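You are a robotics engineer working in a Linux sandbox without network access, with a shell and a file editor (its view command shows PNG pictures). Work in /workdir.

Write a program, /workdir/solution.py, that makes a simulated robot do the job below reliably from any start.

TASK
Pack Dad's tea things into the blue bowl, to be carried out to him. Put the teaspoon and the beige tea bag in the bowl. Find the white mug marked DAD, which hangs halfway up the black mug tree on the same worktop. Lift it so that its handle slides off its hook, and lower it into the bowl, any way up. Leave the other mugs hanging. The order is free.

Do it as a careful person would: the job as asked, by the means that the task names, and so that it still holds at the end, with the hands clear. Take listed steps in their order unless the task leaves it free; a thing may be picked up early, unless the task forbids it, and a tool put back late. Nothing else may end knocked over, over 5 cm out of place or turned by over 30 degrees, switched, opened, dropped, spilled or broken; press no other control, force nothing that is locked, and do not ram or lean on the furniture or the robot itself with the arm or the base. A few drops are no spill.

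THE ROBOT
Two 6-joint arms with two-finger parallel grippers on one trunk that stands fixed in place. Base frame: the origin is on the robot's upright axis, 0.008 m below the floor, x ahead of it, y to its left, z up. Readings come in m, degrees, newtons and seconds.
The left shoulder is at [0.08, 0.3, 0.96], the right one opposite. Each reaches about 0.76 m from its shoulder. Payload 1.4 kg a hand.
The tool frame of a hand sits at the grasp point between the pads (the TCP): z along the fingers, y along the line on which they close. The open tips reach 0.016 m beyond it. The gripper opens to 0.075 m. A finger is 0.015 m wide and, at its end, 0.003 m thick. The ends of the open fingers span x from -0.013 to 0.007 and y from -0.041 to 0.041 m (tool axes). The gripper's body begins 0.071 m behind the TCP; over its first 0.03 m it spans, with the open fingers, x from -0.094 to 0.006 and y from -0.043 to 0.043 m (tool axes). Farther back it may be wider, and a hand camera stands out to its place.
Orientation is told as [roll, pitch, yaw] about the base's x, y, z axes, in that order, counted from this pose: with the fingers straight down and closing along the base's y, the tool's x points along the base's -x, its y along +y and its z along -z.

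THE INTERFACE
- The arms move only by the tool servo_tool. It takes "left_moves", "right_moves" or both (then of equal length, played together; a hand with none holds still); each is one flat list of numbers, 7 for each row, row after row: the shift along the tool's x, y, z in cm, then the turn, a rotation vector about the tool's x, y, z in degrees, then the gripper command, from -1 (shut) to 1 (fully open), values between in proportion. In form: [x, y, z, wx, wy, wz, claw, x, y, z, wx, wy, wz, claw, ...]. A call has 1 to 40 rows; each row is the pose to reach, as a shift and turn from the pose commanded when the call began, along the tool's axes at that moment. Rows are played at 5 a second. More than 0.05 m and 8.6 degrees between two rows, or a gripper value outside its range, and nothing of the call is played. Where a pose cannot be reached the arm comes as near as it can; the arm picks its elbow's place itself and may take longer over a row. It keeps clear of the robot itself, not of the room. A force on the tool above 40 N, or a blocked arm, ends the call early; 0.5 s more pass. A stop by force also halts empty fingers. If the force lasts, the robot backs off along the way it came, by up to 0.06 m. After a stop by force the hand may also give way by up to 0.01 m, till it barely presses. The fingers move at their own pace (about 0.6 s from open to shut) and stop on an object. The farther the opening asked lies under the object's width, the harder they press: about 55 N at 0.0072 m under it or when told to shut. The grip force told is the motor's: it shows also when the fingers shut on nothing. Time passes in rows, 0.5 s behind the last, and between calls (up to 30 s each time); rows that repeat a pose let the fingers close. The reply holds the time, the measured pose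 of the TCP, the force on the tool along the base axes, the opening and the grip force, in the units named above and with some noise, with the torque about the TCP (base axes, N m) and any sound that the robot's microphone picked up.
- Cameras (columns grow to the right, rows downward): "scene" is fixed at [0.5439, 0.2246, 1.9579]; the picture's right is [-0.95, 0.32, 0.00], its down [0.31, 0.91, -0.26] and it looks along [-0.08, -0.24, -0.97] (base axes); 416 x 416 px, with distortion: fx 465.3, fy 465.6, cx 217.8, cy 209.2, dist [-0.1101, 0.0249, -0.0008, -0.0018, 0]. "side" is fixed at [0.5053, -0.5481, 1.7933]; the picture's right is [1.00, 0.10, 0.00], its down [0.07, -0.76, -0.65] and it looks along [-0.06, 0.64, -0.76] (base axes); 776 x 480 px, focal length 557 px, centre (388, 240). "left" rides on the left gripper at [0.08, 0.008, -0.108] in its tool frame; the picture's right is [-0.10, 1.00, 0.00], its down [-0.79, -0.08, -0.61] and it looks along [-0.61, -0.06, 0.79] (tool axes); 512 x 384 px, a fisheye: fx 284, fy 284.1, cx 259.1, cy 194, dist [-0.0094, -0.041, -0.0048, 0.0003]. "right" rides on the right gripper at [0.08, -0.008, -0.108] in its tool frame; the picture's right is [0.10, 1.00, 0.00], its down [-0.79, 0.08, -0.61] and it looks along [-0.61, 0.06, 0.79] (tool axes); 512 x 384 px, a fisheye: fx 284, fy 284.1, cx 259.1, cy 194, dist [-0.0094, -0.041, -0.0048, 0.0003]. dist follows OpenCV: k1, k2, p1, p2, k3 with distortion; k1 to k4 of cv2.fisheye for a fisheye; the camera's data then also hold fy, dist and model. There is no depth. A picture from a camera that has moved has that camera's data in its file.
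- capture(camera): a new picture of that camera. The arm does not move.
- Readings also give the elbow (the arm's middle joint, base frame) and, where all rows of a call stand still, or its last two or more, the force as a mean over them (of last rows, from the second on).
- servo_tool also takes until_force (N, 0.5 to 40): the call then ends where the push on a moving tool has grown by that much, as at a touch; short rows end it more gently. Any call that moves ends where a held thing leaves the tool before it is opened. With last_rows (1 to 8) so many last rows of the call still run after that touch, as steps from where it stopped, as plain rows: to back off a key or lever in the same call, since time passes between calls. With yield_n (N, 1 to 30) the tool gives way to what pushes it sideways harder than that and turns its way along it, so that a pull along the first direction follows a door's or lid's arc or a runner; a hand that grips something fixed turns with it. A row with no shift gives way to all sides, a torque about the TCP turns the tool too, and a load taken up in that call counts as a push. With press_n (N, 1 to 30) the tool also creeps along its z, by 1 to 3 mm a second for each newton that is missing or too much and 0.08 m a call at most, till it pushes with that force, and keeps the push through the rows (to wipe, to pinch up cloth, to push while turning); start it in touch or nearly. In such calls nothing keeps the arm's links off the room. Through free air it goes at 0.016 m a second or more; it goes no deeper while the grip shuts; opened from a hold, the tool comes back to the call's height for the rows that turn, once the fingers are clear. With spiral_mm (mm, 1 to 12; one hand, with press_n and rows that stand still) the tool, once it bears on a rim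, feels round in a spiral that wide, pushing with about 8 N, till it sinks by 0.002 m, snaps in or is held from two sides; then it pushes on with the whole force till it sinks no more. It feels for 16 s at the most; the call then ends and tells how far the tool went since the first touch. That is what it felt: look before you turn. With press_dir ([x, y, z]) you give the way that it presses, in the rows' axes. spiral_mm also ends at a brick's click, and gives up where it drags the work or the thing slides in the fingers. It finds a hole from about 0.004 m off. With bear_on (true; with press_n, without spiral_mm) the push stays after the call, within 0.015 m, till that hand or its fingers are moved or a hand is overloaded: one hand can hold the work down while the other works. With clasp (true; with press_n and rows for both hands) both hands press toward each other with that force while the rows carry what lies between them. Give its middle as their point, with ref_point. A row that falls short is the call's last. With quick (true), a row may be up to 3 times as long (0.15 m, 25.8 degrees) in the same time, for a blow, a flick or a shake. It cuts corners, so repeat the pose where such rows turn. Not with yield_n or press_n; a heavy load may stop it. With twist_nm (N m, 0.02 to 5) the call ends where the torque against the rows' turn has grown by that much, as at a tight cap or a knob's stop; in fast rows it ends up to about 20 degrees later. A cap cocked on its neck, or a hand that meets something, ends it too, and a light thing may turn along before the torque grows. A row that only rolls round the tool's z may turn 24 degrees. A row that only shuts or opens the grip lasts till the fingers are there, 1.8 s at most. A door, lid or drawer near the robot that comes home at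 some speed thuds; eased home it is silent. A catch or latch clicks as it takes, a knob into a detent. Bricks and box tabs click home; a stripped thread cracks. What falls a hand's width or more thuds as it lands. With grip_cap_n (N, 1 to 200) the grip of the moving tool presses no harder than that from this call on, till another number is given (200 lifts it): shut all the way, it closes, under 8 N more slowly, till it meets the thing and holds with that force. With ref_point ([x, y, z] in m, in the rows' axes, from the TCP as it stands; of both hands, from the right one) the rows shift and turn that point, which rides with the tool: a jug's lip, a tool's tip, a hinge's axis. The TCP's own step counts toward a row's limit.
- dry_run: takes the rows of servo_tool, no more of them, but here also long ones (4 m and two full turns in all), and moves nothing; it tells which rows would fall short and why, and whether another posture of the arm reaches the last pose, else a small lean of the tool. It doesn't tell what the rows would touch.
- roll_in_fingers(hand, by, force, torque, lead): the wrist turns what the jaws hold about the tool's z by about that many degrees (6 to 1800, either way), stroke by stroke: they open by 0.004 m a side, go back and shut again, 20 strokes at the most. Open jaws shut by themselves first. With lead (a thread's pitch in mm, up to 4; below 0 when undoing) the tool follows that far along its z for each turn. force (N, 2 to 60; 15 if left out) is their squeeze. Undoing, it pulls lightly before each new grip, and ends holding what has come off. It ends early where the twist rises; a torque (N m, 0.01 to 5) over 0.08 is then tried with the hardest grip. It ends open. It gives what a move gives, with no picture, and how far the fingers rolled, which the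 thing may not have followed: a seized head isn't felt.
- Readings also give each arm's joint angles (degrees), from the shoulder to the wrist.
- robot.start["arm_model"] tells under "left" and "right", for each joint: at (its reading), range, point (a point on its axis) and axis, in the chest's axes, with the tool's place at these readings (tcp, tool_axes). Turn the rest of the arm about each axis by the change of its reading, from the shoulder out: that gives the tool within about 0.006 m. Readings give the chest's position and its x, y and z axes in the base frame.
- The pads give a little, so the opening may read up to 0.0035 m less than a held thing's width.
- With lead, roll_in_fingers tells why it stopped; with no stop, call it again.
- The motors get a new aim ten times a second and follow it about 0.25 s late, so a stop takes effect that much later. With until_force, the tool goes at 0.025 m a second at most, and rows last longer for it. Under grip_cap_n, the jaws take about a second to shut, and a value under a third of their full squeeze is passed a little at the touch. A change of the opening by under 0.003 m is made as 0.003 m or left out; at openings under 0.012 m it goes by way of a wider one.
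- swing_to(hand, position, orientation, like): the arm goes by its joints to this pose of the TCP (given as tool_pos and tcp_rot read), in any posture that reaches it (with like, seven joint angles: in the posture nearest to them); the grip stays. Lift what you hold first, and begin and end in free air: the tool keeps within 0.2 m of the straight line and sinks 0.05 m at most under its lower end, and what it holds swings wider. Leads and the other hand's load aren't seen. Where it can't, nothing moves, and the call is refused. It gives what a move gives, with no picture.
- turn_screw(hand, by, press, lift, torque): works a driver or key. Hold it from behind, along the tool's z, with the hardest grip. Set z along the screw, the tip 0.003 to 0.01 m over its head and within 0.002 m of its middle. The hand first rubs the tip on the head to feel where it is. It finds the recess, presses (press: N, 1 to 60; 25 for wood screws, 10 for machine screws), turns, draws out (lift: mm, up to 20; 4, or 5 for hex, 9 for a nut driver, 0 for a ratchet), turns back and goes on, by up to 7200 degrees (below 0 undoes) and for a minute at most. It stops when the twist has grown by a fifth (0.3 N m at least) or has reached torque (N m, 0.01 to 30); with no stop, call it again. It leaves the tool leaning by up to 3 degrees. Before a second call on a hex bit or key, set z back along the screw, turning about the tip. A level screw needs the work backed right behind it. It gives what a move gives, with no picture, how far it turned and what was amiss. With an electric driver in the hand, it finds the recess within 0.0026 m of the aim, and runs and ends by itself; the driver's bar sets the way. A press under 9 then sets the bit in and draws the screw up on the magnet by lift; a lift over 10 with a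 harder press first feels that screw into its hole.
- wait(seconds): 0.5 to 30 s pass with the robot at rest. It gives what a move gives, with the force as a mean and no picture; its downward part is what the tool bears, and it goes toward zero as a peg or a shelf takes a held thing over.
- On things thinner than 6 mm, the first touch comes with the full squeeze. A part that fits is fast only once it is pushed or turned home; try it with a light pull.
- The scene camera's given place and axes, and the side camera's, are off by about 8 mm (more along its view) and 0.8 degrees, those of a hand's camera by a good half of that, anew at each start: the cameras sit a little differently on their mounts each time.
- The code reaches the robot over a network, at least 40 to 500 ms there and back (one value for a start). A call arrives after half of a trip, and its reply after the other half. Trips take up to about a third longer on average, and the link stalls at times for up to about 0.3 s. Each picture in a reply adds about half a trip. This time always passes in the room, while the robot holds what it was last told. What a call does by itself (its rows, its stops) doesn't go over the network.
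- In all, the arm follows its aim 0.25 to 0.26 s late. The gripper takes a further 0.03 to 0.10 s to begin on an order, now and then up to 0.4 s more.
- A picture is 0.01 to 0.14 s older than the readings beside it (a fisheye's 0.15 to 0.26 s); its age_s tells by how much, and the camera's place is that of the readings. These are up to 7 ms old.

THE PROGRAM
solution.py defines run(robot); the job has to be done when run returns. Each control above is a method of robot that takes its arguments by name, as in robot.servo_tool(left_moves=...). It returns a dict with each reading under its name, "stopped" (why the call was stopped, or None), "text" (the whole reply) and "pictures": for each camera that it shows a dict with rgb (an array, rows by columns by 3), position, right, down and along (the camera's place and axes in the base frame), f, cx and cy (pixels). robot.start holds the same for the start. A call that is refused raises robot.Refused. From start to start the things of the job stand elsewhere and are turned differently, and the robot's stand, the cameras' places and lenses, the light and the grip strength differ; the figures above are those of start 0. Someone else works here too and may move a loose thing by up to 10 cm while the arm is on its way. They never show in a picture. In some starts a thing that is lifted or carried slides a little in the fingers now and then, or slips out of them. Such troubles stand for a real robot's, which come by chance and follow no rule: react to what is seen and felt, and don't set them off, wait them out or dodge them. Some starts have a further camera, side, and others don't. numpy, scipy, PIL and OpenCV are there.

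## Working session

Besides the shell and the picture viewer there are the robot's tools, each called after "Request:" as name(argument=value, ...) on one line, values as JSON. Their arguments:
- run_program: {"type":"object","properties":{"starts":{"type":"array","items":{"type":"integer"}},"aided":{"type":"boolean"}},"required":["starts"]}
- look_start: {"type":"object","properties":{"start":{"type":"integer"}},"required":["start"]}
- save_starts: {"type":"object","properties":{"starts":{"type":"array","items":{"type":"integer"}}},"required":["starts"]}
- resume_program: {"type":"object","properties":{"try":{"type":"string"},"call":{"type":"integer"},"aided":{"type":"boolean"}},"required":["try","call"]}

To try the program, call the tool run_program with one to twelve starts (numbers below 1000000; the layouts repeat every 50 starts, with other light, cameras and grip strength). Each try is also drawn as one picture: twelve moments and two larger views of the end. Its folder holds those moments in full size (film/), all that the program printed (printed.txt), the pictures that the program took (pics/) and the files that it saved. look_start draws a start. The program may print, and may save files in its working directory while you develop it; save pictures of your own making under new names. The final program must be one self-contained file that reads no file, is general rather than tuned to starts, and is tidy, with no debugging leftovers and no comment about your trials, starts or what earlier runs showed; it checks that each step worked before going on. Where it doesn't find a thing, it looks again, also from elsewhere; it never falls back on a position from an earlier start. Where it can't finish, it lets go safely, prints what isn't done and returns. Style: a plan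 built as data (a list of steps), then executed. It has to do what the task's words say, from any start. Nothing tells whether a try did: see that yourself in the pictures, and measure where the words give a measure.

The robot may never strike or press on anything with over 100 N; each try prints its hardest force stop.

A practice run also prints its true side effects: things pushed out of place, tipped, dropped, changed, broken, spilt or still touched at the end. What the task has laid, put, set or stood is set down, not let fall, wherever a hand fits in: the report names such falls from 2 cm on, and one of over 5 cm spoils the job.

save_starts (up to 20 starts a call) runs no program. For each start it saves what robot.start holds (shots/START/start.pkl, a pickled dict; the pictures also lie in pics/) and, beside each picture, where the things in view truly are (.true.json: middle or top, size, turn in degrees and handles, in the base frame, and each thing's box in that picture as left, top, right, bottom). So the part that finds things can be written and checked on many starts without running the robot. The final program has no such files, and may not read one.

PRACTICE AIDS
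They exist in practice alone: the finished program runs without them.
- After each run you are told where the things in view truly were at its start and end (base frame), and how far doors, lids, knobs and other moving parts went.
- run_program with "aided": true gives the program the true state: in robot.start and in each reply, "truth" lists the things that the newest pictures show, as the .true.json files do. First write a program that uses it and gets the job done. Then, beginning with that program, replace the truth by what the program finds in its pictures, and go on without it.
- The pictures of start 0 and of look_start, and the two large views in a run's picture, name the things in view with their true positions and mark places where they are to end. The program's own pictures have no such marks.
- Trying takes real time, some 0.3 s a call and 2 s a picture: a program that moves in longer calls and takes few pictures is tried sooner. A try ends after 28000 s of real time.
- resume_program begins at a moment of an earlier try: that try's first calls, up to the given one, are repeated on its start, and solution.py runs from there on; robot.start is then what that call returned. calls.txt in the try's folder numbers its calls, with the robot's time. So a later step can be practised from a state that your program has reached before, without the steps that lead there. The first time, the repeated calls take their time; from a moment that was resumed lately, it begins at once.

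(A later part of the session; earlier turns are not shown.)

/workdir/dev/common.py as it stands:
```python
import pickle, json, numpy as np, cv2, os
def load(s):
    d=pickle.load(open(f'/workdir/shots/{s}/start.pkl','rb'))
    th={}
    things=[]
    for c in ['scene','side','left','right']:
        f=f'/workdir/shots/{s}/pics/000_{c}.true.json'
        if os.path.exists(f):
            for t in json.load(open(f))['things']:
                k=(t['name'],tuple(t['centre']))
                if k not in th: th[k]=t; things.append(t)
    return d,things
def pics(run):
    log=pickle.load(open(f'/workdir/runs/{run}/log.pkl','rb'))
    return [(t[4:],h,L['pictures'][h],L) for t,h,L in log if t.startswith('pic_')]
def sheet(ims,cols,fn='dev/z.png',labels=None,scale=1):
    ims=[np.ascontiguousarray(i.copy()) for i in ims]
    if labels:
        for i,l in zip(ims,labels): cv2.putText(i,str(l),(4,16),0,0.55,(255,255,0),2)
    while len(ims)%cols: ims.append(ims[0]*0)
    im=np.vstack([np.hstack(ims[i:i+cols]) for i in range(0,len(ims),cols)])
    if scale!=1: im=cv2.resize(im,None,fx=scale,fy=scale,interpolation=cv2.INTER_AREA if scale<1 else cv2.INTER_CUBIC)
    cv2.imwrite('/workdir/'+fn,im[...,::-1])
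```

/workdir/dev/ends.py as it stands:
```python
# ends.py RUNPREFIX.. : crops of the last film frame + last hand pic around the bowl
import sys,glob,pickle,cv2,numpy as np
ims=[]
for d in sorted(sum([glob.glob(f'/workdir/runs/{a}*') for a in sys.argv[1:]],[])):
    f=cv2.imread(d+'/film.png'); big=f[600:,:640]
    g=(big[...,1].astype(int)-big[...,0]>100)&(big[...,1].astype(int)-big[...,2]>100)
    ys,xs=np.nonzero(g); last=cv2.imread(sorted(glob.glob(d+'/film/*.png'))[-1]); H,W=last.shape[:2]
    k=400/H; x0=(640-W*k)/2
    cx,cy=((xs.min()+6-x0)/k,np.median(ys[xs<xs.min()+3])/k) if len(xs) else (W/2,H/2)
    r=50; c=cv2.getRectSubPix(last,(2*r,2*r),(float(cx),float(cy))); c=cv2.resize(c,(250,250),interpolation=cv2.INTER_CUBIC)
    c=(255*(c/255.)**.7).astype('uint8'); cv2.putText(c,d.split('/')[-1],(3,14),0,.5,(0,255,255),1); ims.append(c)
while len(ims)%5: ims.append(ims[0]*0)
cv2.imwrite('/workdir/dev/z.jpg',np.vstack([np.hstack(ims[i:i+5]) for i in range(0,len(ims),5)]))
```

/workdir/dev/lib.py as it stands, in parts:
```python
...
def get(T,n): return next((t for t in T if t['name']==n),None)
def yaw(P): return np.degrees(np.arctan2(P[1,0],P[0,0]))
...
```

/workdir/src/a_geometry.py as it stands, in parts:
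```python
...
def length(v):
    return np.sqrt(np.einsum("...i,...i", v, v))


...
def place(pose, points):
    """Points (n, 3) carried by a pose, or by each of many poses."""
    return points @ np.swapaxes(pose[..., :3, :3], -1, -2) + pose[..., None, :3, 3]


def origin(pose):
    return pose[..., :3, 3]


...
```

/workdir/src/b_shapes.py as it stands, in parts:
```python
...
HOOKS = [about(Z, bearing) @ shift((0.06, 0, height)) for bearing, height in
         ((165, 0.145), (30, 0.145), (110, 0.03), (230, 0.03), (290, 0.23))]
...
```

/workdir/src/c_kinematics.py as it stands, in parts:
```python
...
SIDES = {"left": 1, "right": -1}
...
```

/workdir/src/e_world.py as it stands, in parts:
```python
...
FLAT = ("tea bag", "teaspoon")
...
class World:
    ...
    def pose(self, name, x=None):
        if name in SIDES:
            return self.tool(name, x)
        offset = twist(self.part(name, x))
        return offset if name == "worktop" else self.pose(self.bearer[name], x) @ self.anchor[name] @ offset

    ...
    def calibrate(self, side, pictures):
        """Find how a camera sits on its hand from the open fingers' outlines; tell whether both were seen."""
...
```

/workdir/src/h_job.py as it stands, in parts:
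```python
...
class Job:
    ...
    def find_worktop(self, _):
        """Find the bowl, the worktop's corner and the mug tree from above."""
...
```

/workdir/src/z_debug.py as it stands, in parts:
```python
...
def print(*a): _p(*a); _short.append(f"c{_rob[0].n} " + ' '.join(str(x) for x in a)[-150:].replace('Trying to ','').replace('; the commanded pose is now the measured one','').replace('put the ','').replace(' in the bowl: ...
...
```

Request:
save_starts(starts=[720,721,722,723,724,725,726,727,728,729,730,731,732,733,734,735,736,737,738,739])

```text
shots/720: start.pkl, pics/000_scene.true.json, pics/000_right.true.json, pics/000_left.true.json, pics/000_side.true.json
shots/721: start.pkl, pics/000_scene.true.json, pics/000_right.true.json, pics/000_left.true.json, pics/000_side.true.json
shots/722: start.pkl, pics/000_scene.true.json, pics/000_right.true.json, pics/000_left.true.json, pics/000_side.true.json
shots/723: start.pkl, pics/000_scene.true.json, pics/000_right.true.json, pics/000_left.true.json, pics/000_side.true.json
shots/724: start.pkl, pics/000_scene.true.json, pics/000_right.true.json, pics/000_left.true.json, pics/000_side.true.json
shots/725: start.pkl, pics/000_scene.true.json, pics/000_right.true.json, pics/000_left.true.json, pics/000_side.true.json
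shots/726: start.pkl, pics/000_scene.true.json, pics/000_right.true.json, pics/000_left.true.json, pics/000_side.true.json
shots/727: start.pkl, pics/000_scene.true.json, pics/000_right.true.json, pics/000_left.true.json, pics/000_side.true.json
shots/728: start.pkl, pics/000_scene.true.json, pics/000_right.true.json, pics/000_left.true.json, pics/000_side.true.json
shots/729: start.pkl, pics/000_scene.true.json, pics/000_right.true.json, pics/000_left.true.json, pics/000_side.true.json
shots/730: start.pkl, pics/000_scene.true.json, pics/000_right.true.json, pics/000_left.true.json, pics/000_side.true.json
shots/731: start.pkl, pics/000_scene.true.json, pics/000_right.true.json, pics/000_left.true.json, pics/000_side.true.json
shots/732: start.pkl, pics/000_scene.true.json, pics/000_right.true.json, pics/000_left.true.json, pics/000_side.true.json
shots/733: start.pkl, pics/000_scene.true.json, pics/000_right.true.json, pics/000_left.true.json, pics/000_side.true.json
shots/734: start.pkl, pics/000_scene.true.json, pics/000_right.true.json, pics/000_left.true.json, pics/000_side.true.json
shots/735: start.pkl, pics/000_scene.true.json, pics/000_right.true.json, pics/000_left.true.json, pics/000_side.true.json
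shots/736: start.pkl, pics/000_scene.true.json, pics/000_right.true.json, pics/000_left.true.json, pics/000_side.true.json
shots/737: start.pkl, pics/000_scene.true.json, pics/000_right.true.json, pics/000_left.true.json, pics/000_side.true.json
shots/738: start.pkl, pics/000_scene.true.json, pics/000_right.true.json, pics/000_left.true.json, pics/000_side.true.json
shots/739: start.pkl, pics/000_scene.true.json, pics/000_right.true.json, pics/000_left.true.json, pics/000_side.true.json
```

Request:
save_starts(starts=[740,741,742,743,744,745,746,747,748,749,750,751,752,753,754,755,756,757,758,759])

```text
shots/740: start.pkl, pics/000_scene.true.json, pics/000_right.true.json, pics/000_left.true.json, pics/000_side.true.json
shots/741: start.pkl, pics/000_scene.true.json, pics/000_right.true.json, pics/000_left.true.json, pics/000_side.true.json
shots/742: start.pkl, pics/000_scene.true.json, pics/000_right.true.json, pics/000_left.true.json, pics/000_side.true.json
shots/743: start.pkl, pics/000_scene.true.json, pics/000_right.true.json, pics/000_left.true.json, pics/000_side.true.json
shots/744: start.pkl, pics/000_scene.true.json, pics/000_right.true.json, pics/000_left.true.json, pics/000_side.true.json
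shots/745: start.pkl, pics/000_scene.true.json, pics/000_right.true.json, pics/000_left.true.json, pics/000_side.true.json
shots/746: start.pkl, pics/000_scene.true.json, pics/000_right.true.json, pics/000_left.true.json, pics/000_side.true.json
shots/747: start.pkl, pics/000_scene.true.json, pics/000_right.true.json, pics/000_left.true.json, pics/000_side.true.json
shots/748: start.pkl, pics/000_scene.true.json, pics/000_right.true.json, pics/000_left.true.json, pics/000_side.true.json
shots/749: start.pkl, pics/000_scene.true.json, pics/000_right.true.json, pics/000_left.true.json, pics/000_side.true.json
shots/750: start.pkl, pics/000_scene.true.json, pics/000_right.true.json, pics/000_left.true.json, pics/000_side.true.json
shots/751: start.pkl, pics/000_scene.true.json, pics/000_right.true.json, pics/000_left.true.json, pics/000_side.true.json
shots/752: start.pkl, pics/000_scene.true.json, pics/000_right.true.json, pics/000_left.true.json, pics/000_side.true.json
shots/753: start.pkl, pics/000_scene.true.json, pics/000_right.true.json, pics/000_left.true.json, pics/000_side.true.json
shots/754: start.pkl, pics/000_scene.true.json, pics/000_right.true.json, pics/000_left.true.json, pics/000_side.true.json
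shots/755: start.pkl, pics/000_scene.true.json, pics/000_right.true.json, pics/000_left.true.json, pics/000_side.true.json
shots/756: start.pkl, pics/000_scene.true.json, pics/000_right.true.json, pics/000_left.true.json, pics/000_side.true.json
shots/757: start.pkl, pics/000_scene.true.json, pics/000_right.true.json, pics/000_left.true.json, pics/000_side.true.json
shots/758: start.pkl, pics/000_scene.true.json, pics/000_right.true.json, pics/000_left.true.json, pics/000_side.true.json
shots/759: start.pkl, pics/000_scene.true.json, pics/000_right.true.json, pics/000_left.true.json, pics/000_side.true.json
```

```bash
cd /workdir/dev && cat > p1.py <<'E'
from lib import *
import json
class Fake:
    def __init__(s,st): s.start=st
    def capture(s,camera): return {'pictures':{camera:s.start['pictures'][camera]}}
for s in map(int,sys.argv[1:]):
    st=pickle.load(open(f'/workdir/shots/{s}/start.pkl','rb')); T=[]
    for f in glob.glob(f'/workdir/shots/{s}/pics/*.true.json'):
        t=json.load(open(f)); T+=t if isinstance(t,list) else t.get('things',t.get('truth'))
    j=Job(Fake(st)); w=j.world; bad=[]
    try: j.find_worktop(None)
    except Setback as e: print(s,e); continue
    off=np.array(get(T,'cereal bowl')['centre'])-origin(w.pose('bowl'))
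    for n in FLAT:
        if n not in w.anchor: bad.append(n+' missing'); continue
        e=length((origin(w.pose(n))+off-get(T,n)['centre'])[:2]); per=90 if n=='tea bag' else 360
        a=abs((yaw(w.pose(n))-get(T,n)['yaw']+per/2)%per-per/2)
        if e>.012 or a>6: bad.append(f'{n} {e*1000:.0f}mm {a:.0f}deg')
    m=[t for t in T if t['name']=='mug' and abs(t['centre'][2]-get(T,'cereal bowl')['centre'][2]-.16)<.01 and abs(t['yaw'])>100][0]
    e=length((place(w.pose('tree')@HOOKS[0],np.array((.0185,0,.046)))[0]+off-m['centre'])[:2]); a=abs((yaw(w.pose('room'))+165-m['yaw']+180)%360-180)
    if e>.012 or a>3: bad.append(f'tree {e*1000:.0f}mm room {a:.0f}deg sd {np.sqrt(w.cov[w.slot["tree"][1],w.slot["tree"][1]])*1000:.0f}')
    for side in SIDES:
        if not w.calibrate(side,[st['pictures'][side]]): bad.append('calib '+side)
    print(s,*bad)
E
export OMP_NUM_THREADS=1 OPENBLAS_NUM_THREADS=1; (python3 p1.py $(seq 700 2 759) > /tmp/a.txt & python3 p1.py $(seq 701 2 759) > /tmp/b.txt; wait); cat /tmp/a.txt /tmp/b.txt | wc -l; sort -n /tmp/a.txt /tmp/b.txt | awk 'NF>1'
```

```text
60
```

```bash
cd /workdir && ./mk
```

```text
(no output)
```

Request:
run_program(starts=[253,260,267,268,274,281,285,286,288,290,292,294])

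```text
start 253: the program ran to its end; ended at 223 s after 120 calls; force stops 0; side effects: none; picture: runs/031_start253/film.png
truly, at the start (base frame, m): teaspoon middle [0.564, -0.183, 0.909], turned 44.0 degrees; cereal bowl middle [0.583, -0.009, 0.936], turned -112.0 degrees; tea bag middle [0.595, 0.21, 0.909], turned 160.0 degrees; mug middle [0.748, 0.122, 1.097], turned 159.0 degrees; microwave stop button middle [0.612, -0.459, 0.953], slid to -0.0 (shut 0.0, open 0.002); microwave start button middle [0.608, -0.503, 0.953], slid to -0.0 (shut 0.0, open 0.002); microwave time dial middle [0.601, -0.48, 1.054], turned to 0.0 degrees (shut 0.0, open 330.0); microwave door middle [0.651, -0.244, 1.049], turned to 0.0 degrees (shut 0.0, open 100.0); mug middle [0.804, 0.172, 0.982], turned 104.0 degrees
truly, at the end (base frame, m): teaspoon middle [0.617, -0.031, 0.953], turned 95.0 degrees; cereal bowl middle [0.583, -0.009, 0.936], turned -112.0 degrees; tea bag middle [0.584, -0.01, 0.916], turned 159.0 degrees; mug middle [0.563, -0.016, 0.984], turned 161.0 degrees; microwave door middle [0.651, -0.244, 1.049], turned to 0.0 degrees (shut 0.0, open 100.0); microwave time dial middle [0.601, -0.48, 1.054], turned to 0.0 degrees (shut 0.0, open 330.0); microwave stop button middle [0.612, -0.459, 0.953], slid to -0.0 (shut 0.0, open 0.002)
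truly, parts that move: microwave stop button slides from 0 (shut) to 2 (open) mm: -0 at the start, -0 to -0 on the way, -0 at the end; microwave start button slides from 0 (shut) to 2 (open) mm: -0 at the start, -0 to -0 on the way, -0 at the end; microwave time dial turns from 0 (shut) to 330 (open) degrees: 0 at the start, 0 to 0 on the way, 0 at the end; microwave door turns from 0 (shut) to 100 (open) degrees: 0 at the start, 0 to 0 on the way, 0 at the end; microwave turntable turns from 0 (shut) to 90 (open) degrees: 0 at the start, 0 to 0 on the way, 0 at the end; pan cupboard door turns from 0 (shut) to 108 (open) degrees: 0 at the start, 0 to 0 on the way, 0 at the end
chg0.00 gap-1 bag:l t25 l0 s0 w44 chg0.46 gap-0 oon:r t35 l0 s0 w6 chg0.29 dad[0.78 0.  ] mug:l t90 l0 s0 w10 gap4 chg0.87

start 260: the program ran to its end; ended at 246 s after 119 calls; force stops 0; side effects: none; picture: runs/031_start260/film.png
truly, at the start (base frame, m): teaspoon middle [0.639, -0.123, 0.913], turned 144.0 degrees; cereal bowl middle [0.545, 0.086, 0.94], turned -87.0 degrees; tea bag middle [0.57, 0.233, 0.913], turned -22.0 degrees; mug middle [0.671, 0.213, 1.101], turned 168.0 degrees; microwave stop button middle [0.661, -0.412, 0.957], slid to -0.0 (shut 0.0, open 0.002); microwave start button middle [0.663, -0.456, 0.957], slid to -0.0 (shut 0.0, open 0.002); microwave time dial middle [0.653, -0.434, 1.058], turned to 0.0 degrees (shut 0.0, open 330.0); microwave door middle [0.667, -0.194, 1.053], turned to 0.0 degrees (shut 0.0, open 100.0); mug middle [0.719, 0.271, 0.986], turned 113.0 degrees; mug middle [0.701, 0.132, 0.986], turned -127.0 degrees; mug tree middle [0.75, 0.196, 1.117], turned -87.0 degrees
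truly, at the end (base frame, m): teaspoon middle [0.598, 0.084, 0.962], turned -150.0 degrees; cereal bowl middle [0.545, 0.086, 0.94], turned -88.0 degrees; tea bag middle [0.568, 0.105, 0.933], turned -51.0 degrees; mug middle [0.526, 0.082, 0.98], turned -158.0 degrees; microwave door middle [0.667, -0.194, 1.053], turned to 0.0 degrees (shut 0.0, open 100.0); microwave time dial middle [0.653, -0.434, 1.058], turned to 0.0 degrees (shut 0.0, open 330.0)
truly, parts that move: microwave stop button slides from 0 (shut) to 2 (open) mm: -0 at the start, -0 to -0 on the way, -0 at the end; microwave start button slides from 0 (shut) to 2 (open) mm: -0 at the start, -0 to -0 on the way, -0 at the end; microwave time dial turns from 0 (shut) to 330 (open) degrees: 0 at the start, 0 to 0 on the way, 0 at the end; microwave door turns from 0 (shut) to 100 (open) degrees: 0 at the start, 0 to 0 on the way, 0 at the end; microwave turntable turns from 0 (shut) to 90 (open) degrees: 0 at the start, 0 to 0 on the way, 0 at the end; pan cupboard door turns from 0 (shut) to 108 (open) degrees: 0 at the start, 0 to 0 on the way, 0 at the end
chg0.00 gap0 bag:l t35 l0 s0 w45 chg0.30 gap-2 oon:r t45 l0 s15 w21 chg0.48 dad[0.56 0.29] mug:l t90 l0 s0 w10 gap7 chg0.83

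start 267: the program ran to its end; ended at 344 s after 164 calls; force stops 0; side effects: none; picture: runs/031_start267/film.png
truly, at the start (base frame, m): teaspoon middle [0.594, -0.027, 0.922], turned 107.0 degrees; cereal bowl middle [0.524, 0.143, 0.949], turned -88.0 degrees; tea bag middle [0.46, 0.275, 0.922], turned 65.0 degrees; mug middle [0.651, 0.269, 1.11], turned 167.0 degrees; microwave stop button middle [0.635, -0.365, 0.966], slid to -0.0 (shut 0.0, open 0.002); microwave start button middle [0.637, -0.409, 0.966], slid to -0.0 (shut 0.0, open 0.002); microwave time dial middle [0.627, -0.387, 1.067], turned to 0.0 degrees (shut 0.0, open 330.0); mug middle [0.68, 0.187, 0.995], turned -128.0 degrees; microwave door middle [0.643, -0.147, 1.062], turned to 0.0 degrees (shut 0.0, open 100.0); mug middle [0.699, 0.325, 0.995], turned 112.0 degrees; mug tree middle [0.729, 0.251, 1.126], turned -88.0 degrees
truly, at the end (base frame, m): teaspoon middle [0.522, 0.111, 0.965], turned 130.0 degrees; cereal bowl middle [0.525, 0.141, 0.949], turned -88.0 degrees; tea bag middle [0.526, 0.14, 0.929], turned 72.0 degrees; mug middle [0.535, 0.141, 1.005], turned 158.0 degrees; microwave time dial middle [0.627, -0.387, 1.067], turned to 0.0 degrees (shut 0.0, open 330.0); microwave door middle [0.643, -0.147, 1.062], turned to 0.0 degrees (shut 0.0, open 100.0); microwave stop button middle [0.635, -0.365, 0.966], slid to -0.0 (shut 0.0, open 0.002); mug middle [0.68, 0.187, 0.995], turned -128.0 degrees; microwave start button middle [0.637, -0.409, 0.966], slid to -0.0 (shut 0.0, open 0.002)
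truly, parts that move: microwave stop button slides from 0 (shut) to 2 (open) mm: -0 at the start, -0 to -0 on the way, -0 at the end; microwave start button slides from 0 (shut) to 2 (open) mm: -0 at the start, -0 to -0 on the way, -0 at the end; microwave time dial turns from 0 (shut) to 330 (open) degrees: 0 at the start, 0 to 0 on the way, 0 at the end; microwave door turns from 0 (shut) to 100 (open) degrees: 0 at the start, 0 to 0 on the way, 0 at the end; microwave turntable turns from 0 (shut) to 90 (open) degrees: 0 at the start, 0 to 0 on the way, 0 at the end; pan cupboard door turns from 0 (shut) to 108 (open) degrees: 0 at the start, 0 to 0 on the way, 0 at the end
c32 tea bag: stopped in row 5 (left hand): the held thing left the tool
c56 tea bag: stopped in row 5 (left hand): the held thing left the tool
chg0.00 gap-1 bag:l t15 l0 s0 w45 gap-1 bag:l t45 l0 s0 w44 gap-1 bag:l t24 l0 s0 w46 chg0.39 gap-1 oon:r t51 l-8 s30 w21 chg0.36 dad[0.82 0.  ] mug:l t90 l0 s0 w10 gap3 chg0.79

start 268: the program ran to its end; ended at 241 s after 120 calls; force stops 0; side effects: none; picture: runs/031_start268/film.png
truly, at the start (base frame, m): teaspoon middle [0.561, -0.217, 0.905], turned -65.0 degrees; cereal bowl middle [0.507, -0.046, 0.932], turned 176.0 degrees; tea bag middle [0.63, 0.072, 0.905], turned -75.0 degrees; mug middle [0.683, 0.068, 1.092], turned 159.0 degrees; microwave stop button middle [0.585, -0.476, 0.948], slid to -0.0 (shut 0.0, open 0.002); microwave start button middle [0.58, -0.519, 0.948], slid to -0.0 (shut 0.0, open 0.002); microwave door middle [0.624, -0.261, 1.045], turned to 0.0 degrees (shut 0.0, open 100.0); microwave time dial middle [0.574, -0.496, 1.05], turned to 0.0 degrees (shut 0.0, open 330.0); mug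 middle [0.739, 0.118, 0.977], turned 104.0 degrees; mug middle [0.7, -0.016, 0.977], turned -136.0 degrees
truly, at the end (base frame, m): teaspoon middle [0.535, -0.07, 0.948], turned 89.0 degrees; cereal bowl middle [0.507, -0.046, 0.932], turned 176.0 degrees; tea bag middle [0.507, -0.047, 0.912], turned -122.0 degrees; mug middle [0.487, -0.043, 0.978], turned 120.0 degrees; microwave door middle [0.624, -0.261, 1.045], turned to 0.0 degrees (shut 0.0, open 100.0); microwave time dial middle [0.574, -0.496, 1.05], turned to 0.0 degrees (shut 0.0, open 330.0); microwave stop button middle [0.585, -0.476, 0.948], slid to -0.0 (shut 0.0, open 0.002)
truly, parts that move: microwave stop button slides from 0 (shut) to 2 (open) mm: -0 at the start, -0 to -0 on the way, -0 at the end; microwave start button slides from 0 (shut) to 2 (open) mm: -0 at the start, -0 to -0 on the way, -0 at the end; microwave door turns from 0 (shut) to 100 (open) degrees: 0 at the start, 0 to 0 on the way, 0 at the end; microwave time dial turns from 0 (shut) to 330 (open) degrees: 0 at the start, 0 to 0 on the way, 0 at the end; microwave turntable turns from 0 (shut) to 90 (open) degrees: 0 at the start, 0 to 0 on the way, 0 at the end; pan cupboard door turns from 0 (shut) to 108 (open) degrees: 0 at the start, 0 to 0 on the way, 0 at the end
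c45 teaspoon: the teaspoon lies otherwise than the grip was planned for
chg0.00 gap-1 bag:l t45 l0 s10 w44 chg0.46 gap-2 oon:r t50 l4 s45 w21 chg0.46 dad[0.81 0.  ] mug:l t90 l0 s0 w10 gap1 chg0.91

start 274: the program ran to its end; ended at 343 s after 159 calls; force stops 0; side effects: none; picture: runs/031_start274/film.png
truly, at the start (base frame, m): teaspoon middle [0.631, -0.131, 0.913], turned -45.0 degrees; cereal bowl middle [0.584, 0.027, 0.94], turned -91.0 degrees; tea bag middle [0.524, 0.159, 0.913], turned -42.0 degrees; mug middle [0.717, 0.146, 1.101], turned 164.0 degrees; microwave stop button middle [0.67, -0.412, 0.957], slid to -0.0 (shut 0.0, open 0.002); microwave start button middle [0.669, -0.456, 0.957], slid to -0.0 (shut 0.0, open 0.002); microwave time dial middle [0.661, -0.434, 1.058], turned to 0.0 degrees (shut 0.0, open 330.0); microwave door middle [0.689, -0.195, 1.053], turned to 0.0 degrees (shut 0.0, open 100.0); mug middle [0.768, 0.2, 0.986], turned 109.0 degrees; mug middle [0.742, 0.063, 0.986], turned -131.0 degrees; mug tree middle [0.794, 0.124, 1.117], turned -91.0 degrees
truly, at the end (base frame, m): teaspoon middle [0.592, 0.005, 0.951], turned 133.0 degrees; cereal bowl middle [0.584, 0.027, 0.94], turned -91.0 degrees; tea bag middle [0.585, 0.026, 0.92], turned -31.0 degrees; mug middle [0.581, 0.046, 0.988], turned -148.0 degrees; microwave door middle [0.689, -0.195, 1.053], turned to 0.0 degrees (shut 0.0, open 100.0); microwave time dial middle [0.661, -0.434, 1.058], turned to 0.0 degrees (shut 0.0, open 330.0)
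truly, parts that move: microwave stop button slides from 0 (shut) to 2 (open) mm: -0 at the start, -0 to -0 on the way, -0 at the end; microwave start button slides from 0 (shut) to 2 (open) mm: -0 at the start, -0 to -0 on the way, -0 at the end; microwave time dial turns from 0 (shut) to 330 (open) degrees: 0 at the start, 0 to 0 on the way, 0 at the end; microwave door turns from 0 (shut) to 100 (open) degrees: 0 at the start, 0 to 0 on the way, 0 at the end; microwave turntable turns from 0 (shut) to 90 (open) degrees: 0 at the start, 0 to 0 on the way, 0 at the end; pan cupboard door turns from 0 (shut) to 108 (open) degrees: 0 at the start, 0 to 0 on the way, 0 at the end
c58 teaspoon: the teaspoon is not in the fingers
c82 teaspoon: stopped in row 7 (right hand): the held thing left the tool
chg0.00 gap-0 bag:l t20 l0 s5 w44 chg0.38 gap-1 gap-2 gap-2 oon:r t30 l-0 s6 w9 chg0.41 dad[0.89 0.  ] mug:l t90 l0 s0 w10 gap2 chg0.82

start 281: the program ran to its end; ended at 237 s after 130 calls; force stops 0; side effects: none; picture: runs/031_start281/film.png
truly, at the start (base frame, m): teaspoon middle [0.552, -0.193, 0.918], turned -102.0 degrees; cereal bowl middle [0.557, 0.055, 0.945], turned 179.0 degrees; tea bag middle [0.644, 0.195, 0.918], turned 177.0 degrees; mug middle [0.721, 0.186, 1.106], turned 166.0 degrees; microwave stop button middle [0.692, -0.468, 0.962], slid to -0.0 (shut 0.0, open 0.002); microwave door middle [0.704, -0.25, 1.058], turned to 0.0 degrees (shut 0.0, open 100.0); microwave start button middle [0.692, -0.512, 0.962], slid to -0.0 (shut 0.0, open 0.002); microwave time dial middle [0.683, -0.49, 1.063], turned to 0.0 degrees (shut 0.0, open 330.0); mug middle [0.771, 0.242, 0.991], turned 111.0 degrees; mug middle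 [0.749, 0.104, 0.991], turned -129.0 degrees; mug tree middle [0.799, 0.167, 1.122], turned -89.0 degrees
truly, at the end (base frame, m): teaspoon middle [0.585, 0.089, 0.962], turned -166.0 degrees; cereal bowl middle [0.556, 0.055, 0.945], turned 176.0 degrees; tea bag middle [0.576, 0.057, 0.934], turned 165.0 degrees; mug middle [0.535, 0.059, 0.983], turned 102.0 degrees
truly, parts that move: microwave stop button slides from 0 (shut) to 2 (open) mm: -0 at the start, -0 to -0 on the way, -0 at the end; microwave door turns from 0 (shut) to 100 (open) degrees: 0 at the start, 0 to 0 on the way, 0 at the end; microwave start button slides from 0 (shut) to 2 (open) mm: -0 at the start, -0 to -0 on the way, -0 at the end; microwave time dial turns from 0 (shut) to 330 (open) degrees: 0 at the start, 0 to 0 on the way, 0 at the end; microwave turntable turns from 0 (shut) to 90 (open) degrees: 0 at the start, 0 to 0 on the way, 0 at the end; pan cupboard door turns from 0 (shut) to 108 (open) degrees: 0 at the start, 0 to 0 on the way, 0 at the end
c51 teaspoon: the teaspoon is no longer where it was
chg0.00 gap-1 bag:l t40 l0 s0 w44 chg0.84 gap-1 oon:r t35 l-0 s30 w21 chg0.63 dad[0.66 0.29] mug:l t90 l0 s0 w10 gap1 chg0.95

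start 285: the program ran to its end; ended at 277 s after 136 calls; force stops 0; side effects: none; picture: runs/031_start285/film.png
truly, at the start (base frame, m): teaspoon middle [0.554, -0.13, 0.914], turned -33.0 degrees; cereal bowl middle [0.572, 0.117, 0.941], turned -163.0 degrees; tea bag middle [0.616, 0.272, 0.914], turned 140.0 degrees; mug middle [0.722, 0.268, 1.102], turned 165.0 degrees; microwave stop button middle [0.678, -0.384, 0.957], slid to -0.0 (shut 0.0, open 0.002); microwave start button middle [0.677, -0.428, 0.957], slid to -0.0 (shut 0.0, open 0.002); microwave time dial middle [0.669, -0.406, 1.059], turned to 0.0 degrees (shut 0.0, open 330.0); microwave door middle [0.695, -0.167, 1.054], turned to 0.0 degrees (shut 0.0, open 100.0); mug middle [0.747, 0.185, 0.987], turned -130.0 degrees; mug middle [0.772, 0.323, 0.987], turned 110.0 degrees; mug tree middle [0.799, 0.247, 1.118], turned -90.0 degrees; bakeware cupboard door middle [0.538, -0.488, 0.51], turned to 0.0 degrees (shut 0.0, open 108.0)
truly, at the end (base frame, m): teaspoon middle [0.598, 0.153, 0.959], turned -77.0 degrees; cereal bowl middle [0.572, 0.117, 0.941], turned -163.0 degrees; tea bag middle [0.571, 0.116, 0.921], turned -179.0 degrees; mug middle [0.555, 0.111, 0.988], turned -179.0 degrees; microwave time dial middle [0.669, -0.406, 1.059], turned to 0.0 degrees (shut 0.0, open 330.0); microwave door middle [0.695, -0.167, 1.054], turned to 0.0 degrees (shut 0.0, open 100.0)
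truly, parts that move: microwave stop button slides from 0 (shut) to 2 (open) mm: -0 at the start, -0 to -0 on the way, -0 at the end; microwave start button slides from 0 (shut) to 2 (open) mm: -0 at the start, -0 to -0 on the way, -0 at the end; microwave time dial turns from 0 (shut) to 330 (open) degrees: 0 at the start, 0 to 0 on the way, 0 at the end; microwave door turns from 0 (shut) to 100 (open) degrees: 0 at the start, 0 to 0 on the way, 0 at the end; bakeware cupboard door turns from 0 (shut) to 108 (open) degrees: 0 at the start, 0 to 0 on the way, 0 at the end; microwave turntable turns from 0 (shut) to 90 (open) degrees: 0 at the start, 0 to 0 on the way, 0 at the end; pan cupboard door turns from 0 (shut) to 108 (open) degrees: 0 at the start, 0 to 0 on the way, 0 at the end
chg0.00 gap0 bag:l t35 l-0 s0 w44 chg0.55 gap-1 oon:l t50 l-0 s0 w6 chg0.35 dad[0.49 0.34] mug:l t90 l-0 s0 w10 gap2 chg0.91

start 286: the program ran to its end; ended at 291 s after 134 calls; force stops 0; side effects: none; picture: runs/031_start286/film.png
truly, at the start (base frame, m): teaspoon middle [0.591, -0.15, 0.917], turned 83.0 degrees; cereal bowl middle [0.525, 0.012, 0.944], turned -86.0 degrees; tea bag middle [0.487, 0.236, 0.917], turned 98.0 degrees; mug middle [0.648, 0.142, 1.105], turned 169.0 degrees; microwave stop button middle [0.649, -0.421, 0.961], slid to -0.0 (shut 0.0, open 0.002); microwave start button middle [0.652, -0.465, 0.961], slid to -0.0 (shut 0.0, open 0.002); microwave door middle [0.649, -0.202, 1.057], turned to 0.0 degrees (shut 0.0, open 100.0); microwave time dial middle [0.642, -0.443, 1.062], turned to 0.0 degrees (shut 0.0, open 330.0); mug middle [0.694, 0.201, 0.99], turned 114.0 degrees; microwave turntable middle [0.825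, -0.198, 0.962], turned to 0.0 degrees (shut 0.0, open 90.0)
truly, at the end (base frame, m): teaspoon middle [0.515, 0.057, 0.963], turned -32.0 degrees; cereal bowl middle [0.525, 0.012, 0.944], turned -86.0 degrees; tea bag middle [0.525, 0.012, 0.924], turned 150.0 degrees; mug middle [0.514, -0.001, 0.987], turned 177.0 degrees; microwave door middle [0.649, -0.202, 1.057], turned to -0.0 degrees (shut 0.0, open 100.0); microwave time dial middle [0.642, -0.443, 1.062], turned to 0.0 degrees (shut 0.0, open 330.0); mug middle [0.694, 0.201, 0.99], turned 114.0 degrees
truly, parts that move: microwave stop button slides from 0 (shut) to 2 (open) mm: -0 at the start, -0 to -0 on the way, -0 at the end; microwave start button slides from 0 (shut) to 2 (open) mm: -0 at the start, -0 to -0 on the way, -0 at the end; microwave door turns from 0 (shut) to 100 (open) degrees: 0 at the start, 0 to 0 on the way, -0 at the end; microwave time dial turns from 0 (shut) to 330 (open) degrees: 0 at the start, 0 to 0 on the way, 0 at the end; microwave turntable turns from 0 (shut) to 90 (open) degrees: 0 at the start, 0 to 0 on the way, 0 at the end; pan cupboard door turns from 0 (shut) to 108 (open) degrees: 0 at the start, 0 to 0 on the way, 0 at the end
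c48 teaspoon: the hand does not get to its place
chg0.00 gap-2 bag:l t30 l-0 s5 w45 chg0.44 gap-2 oon:r t50 l-4 s45 w21 chg0.29 dad[0.81 0.32] mug:l t90 l-0 s0 w10 gap1 chg0.87

start 288: the program ran to its end; ended at 242 s after 125 calls; force stops 0; side effects: none; picture: runs/031_start288/film.png
truly, at the start (base frame, m): teaspoon middle [0.662, -0.147, 0.919], turned 103.0 degrees; cereal bowl middle [0.558, 0.002, 0.946], turned -41.0 degrees; tea bag middle [0.405, 0.115, 0.919], turned -74.0 degrees; mug middle [0.552, 0.181, 1.107], turned -146.0 degrees; mug middle [0.543, 0.255, 0.992], turned 159.0 degrees; mug tree middle [0.618, 0.226, 1.123], turned -41.0 degrees; mug middle [0.631, 0.147, 0.992], turned -81.0 degrees; mug middle [0.633, 0.306, 1.107], turned 79.0 degrees; pan cupboard door middle [0.535, -0.11, 0.515], turned to 0.0 degrees (shut 0.0, open 108.0)
truly, at the end (base frame, m): teaspoon middle [0.594, -0.01, 0.963], turned 101.0 degrees; cereal bowl middle [0.559, 0.006, 0.946], turned -45.0 degrees; tea bag middle [0.564, 0.002, 0.929], turned -122.0 degrees; mug middle [0.533, 0.013, 0.995], turned -155.0 degrees; mug middle [0.543, 0.255, 0.992], turned 159.0 degrees; mug middle [0.633, 0.306, 1.107], turned 79.0 degrees; mug tree middle [0.618, 0.226, 1.123], turned -41.0 degrees; mug middle [0.631, 0.147, 0.992], turned -81.0 degrees; mug middle [0.694, 0.198, 1.192], turned -21.0 degrees
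truly, parts that move: pan cupboard door turns from 0 (shut) to 108 (open) degrees: 0 at the start, 0 to 0 on the way, 0 at the end; microwave door turns from 0 (shut) to 100 (open) degrees: 0 at the start, 0 to 0 on the way, 0 at the end; microwave turntable turns from 0 (shut) to 90 (open) degrees: 0 at the start, 0 to 0 on the way, 0 at the end; microwave time dial turns from 0 (shut) to 330 (open) degrees: 0 at the start, 0 to 0 on the way, 0 at the end; microwave stop button slides from 0 (shut) to 2 (open) mm: -0 at the start, -0 to -0 on the way, -0 at the end; microwave start button slides from 0 (shut) to 2 (open) mm: -0 at the start, -0 to -0 on the way, -0 at the end
chg0.00 gap-1 bag:l t15 l-0 s0 w45 chg0.59 gap-5 oon:r t55 l0 s45 w21 chg0.59 dad[0.78 0.  ] mug:r t91 l0 s0 w10 gap5 chg0.89

start 290: the program ran to its end; ended at 208 s after 122 calls; force stops 0; side effects: none; picture: runs/031_start290/film.png
truly, at the start (base frame, m): teaspoon middle [0.621, -0.183, 0.921], turned -137.0 degrees; cereal bowl middle [0.584, 0.029, 0.948], turned 166.0 degrees; tea bag middle [0.681, 0.182, 0.921], turned 16.0 degrees; mug middle [0.747, 0.162, 1.108], turned 160.0 degrees; microwave stop button middle [0.651, -0.452, 0.964], slid to -0.0 (shut 0.0, open 0.002); microwave start button middle [0.647, -0.496, 0.964], slid to -0.0 (shut 0.0, open 0.002); microwave door middle [0.687, -0.237, 1.061], turned to 0.0 degrees (shut 0.0, open 100.0); microwave time dial middle [0.64, -0.473, 1.066], turned to 0.0 degrees (shut 0.0, open 330.0); mug middle [0.802, 0.212, 0.993], turned 105.0 degrees; mug middle [0.765, 0.077, 0.993], turned -135.0 degrees
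truly, at the end (base frame, m): teaspoon middle [0.608, 0.057, 0.961], turned -163.0 degrees; cereal bowl middle [0.584, 0.029, 0.948], turned 167.0 degrees; tea bag middle [0.6, 0.031, 0.933], turned 5.0 degrees; mug middle [0.564, 0.036, 0.986], turned 96.0 degrees
truly, parts that move: microwave stop button slides from 0 (shut) to 2 (open) mm: -0 at the start, -0 to -0 on the way, -0 at the end; microwave start button slides from 0 (shut) to 2 (open) mm: -0 at the start, -0 to -0 on the way, -0 at the end; microwave door turns from 0 (shut) to 100 (open) degrees: 0 at the start, 0 to 0 on the way, 0 at the end; microwave time dial turns from 0 (shut) to 330 (open) degrees: 0 at the start, 0 to 0 on the way, 0 at the end; microwave turntable turns from 0 (shut) to 90 (open) degrees: 0 at the start, 0 to 0 on the way, 0 at the end; pan cupboard door turns from 0 (shut) to 108 (open) degrees: 0 at the start, 0 to 0 on the way, 0 at the end
chg0.00 gap0 bag:l t45 l0 s5 w46 chg0.45 gap-2 oon:r t35 l0 s0 w21 chg0.54 dad[0.59 0.  ] mug:l t90 l0 s0 w10 gap1 chg0.94

start 292: the program ran to its end; ended at 248 s after 124 calls; force stops 0; side effects: none; picture: runs/031_start292/film.png
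truly, at the start (base frame, m): teaspoon middle [0.54, -0.169, 0.912], turned -62.0 degrees; cereal bowl middle [0.546, -0.004, 0.939], turned -174.0 degrees; tea bag middle [0.61, 0.143, 0.912], turned 12.0 degrees; mug middle [0.732, 0.106, 1.1], turned 162.0 degrees; microwave stop button middle [0.616, -0.481, 0.956], slid to -0.0 (shut 0.0, open 0.002); microwave door middle [0.644, -0.265, 1.052], turned to 0.0 degrees (shut 0.0, open 100.0); microwave start button middle [0.613, -0.525, 0.956], slid to -0.0 (shut 0.0, open 0.002); microwave time dial middle [0.605, -0.502, 1.057], turned to 0.0 degrees (shut 0.0, open 330.0); mug middle [0.785, 0.158, 0.985], turned 107.0 degrees
truly, at the end (base frame, m): teaspoon middle [0.58, -0.035, 0.959], turned 86.0 degrees; cereal bowl middle [0.545, -0.004, 0.939], turned -175.0 degrees; tea bag middle [0.545, -0.004, 0.919], turned -33.0 degrees; mug middle [0.531, 0.005, 0.986], turned 152.0 degrees; microwave door middle [0.644, -0.265, 1.052], turned to 0.0 degrees (shut 0.0, open 100.0); microwave time dial middle [0.605, -0.502, 1.057], turned to 0.0 degrees (shut 0.0, open 330.0); microwave stop button middle [0.616, -0.481, 0.956], slid to -0.0 (shut 0.0, open 0.002)
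truly, parts that move: microwave stop button slides from 0 (shut) to 2 (open) mm: -0 at the start, -0 to -0 on the way, -0 at the end; microwave door turns from 0 (shut) to 100 (open) degrees: 0 at the start, 0 to 0 on the way, 0 at the end; microwave start button slides from 0 (shut) to 2 (open) mm: -0 at the start, -0 to -0 on the way, -0 at the end; microwave time dial turns from 0 (shut) to 330 (open) degrees: 0 at the start, 0 to 0 on the way, 0 at the end; microwave turntable turns from 0 (shut) to 90 (open) degrees: 0 at the start, 0 to 0 on the way, 0 at the end; pan cupboard door turns from 0 (shut) to 108 (open) degrees: 0 at the start, 0 to 0 on the way, 0 at the end
chg0.00 gap-1 bag:l t35 l0 s0 w44 chg0.42 gap-0 oon:r t40 l-0 s15 w21 chg0.77 dad[0.74 0.  ] mug:l t90 l-0 s0 w10 gap3 chg0.88

start 294: the program ran to its end; ended at 258 s after 127 calls; force stops 0; side effects: none; picture: runs/031_start294/film.png
truly, at the start (base frame, m): teaspoon middle [0.504, -0.319, 0.911], turned 111.0 degrees; cereal bowl middle [0.53, -0.107, 0.938], turned 172.0 degrees; tea bag middle [0.56, 0.176, 0.911], turned -119.0 degrees; mug middle [0.677, 0.051, 1.098], turned 160.0 degrees; microwave stop button middle [0.589, -0.504, 0.954], slid to -0.0 (shut 0.0, open 0.002); microwave door middle [0.624, -0.289, 1.051], turned to 0.0 degrees (shut 0.0, open 100.0); microwave start button middle [0.586, -0.548, 0.954], slid to -0.0 (shut 0.0, open 0.002); microwave time dial middle [0.579, -0.525, 1.056], turned to 0.0 degrees (shut 0.0, open 330.0); mug middle [0.731, 0.101, 0.983], turned 105.0 degrees
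truly, at the end (base frame, m): teaspoon middle [0.551, -0.064, 0.958], turned -168.0 degrees; cereal bowl middle [0.53, -0.108, 0.938], turned 172.0 degrees; tea bag middle [0.529, -0.107, 0.918], turned -109.0 degrees; mug middle [0.533, -0.107, 0.978], turned 84.0 degrees; microwave door middle [0.624, -0.289, 1.051], turned to 0.0 degrees (shut 0.0, open 100.0); microwave time dial middle [0.579, -0.525, 1.056], turned to 0.0 degrees (shut 0.0, open 330.0)
truly, parts that move: microwave stop button slides from 0 (shut) to 2 (open) mm: -0 at the start, -0 to -0 on the way, -0 at the end; microwave door turns from 0 (shut) to 100 (open) degrees: 0 at the start, 0 to 0 on the way, 0 at the end; microwave start button slides from 0 (shut) to 2 (open) mm: -0 at the start, -0 to -0 on the way, -0 at the end; microwave time dial turns from 0 (shut) to 330 (open) degrees: 0 at the start, 0 to 0 on the way, 0 at the end; microwave turntable turns from 0 (shut) to 90 (open) degrees: 0 at the start, 0 to 0 on the way, 0 at the end; pan cupboard door turns from 0 (shut) to 108 (open) degrees: 0 at the start, 0 to 0 on the way, 0 at the end
chg0.00 gap-0 bag:l t25 l-0 s10 w44 chg0.80 gap-2 oon:r t30 l0 s6 w6 chg0.41 dad[0.84 0.  ] mug:l t90 l0 s0 w10 gap1 chg0.91
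```

```bash
cd /workdir && cat mk && wc -l src/* && python3 dev/ends.py 031 && ls
```

```text
#!/bin/bash
cd /workdir; if [ "$1" = final ]; then cat src/[a-y]_*.py > solution.py; else cat src/[a-z]_*.py > solution.py; fi; python3 -m py_compile solution.py && rm -rf __pycache__
  128 src/a_geometry.py
  168 src/b_shapes.py
   75 src/c_kinematics.py
  143 src/d_vision.py
  252 src/e_world.py
  286 src/f_planning.py
  133 src/g_arm.py
  458 src/h_job.py
   89 src/z_debug.py
 1732 total
dev
mk
pics
runs
shots
solution.py
src
start0
```

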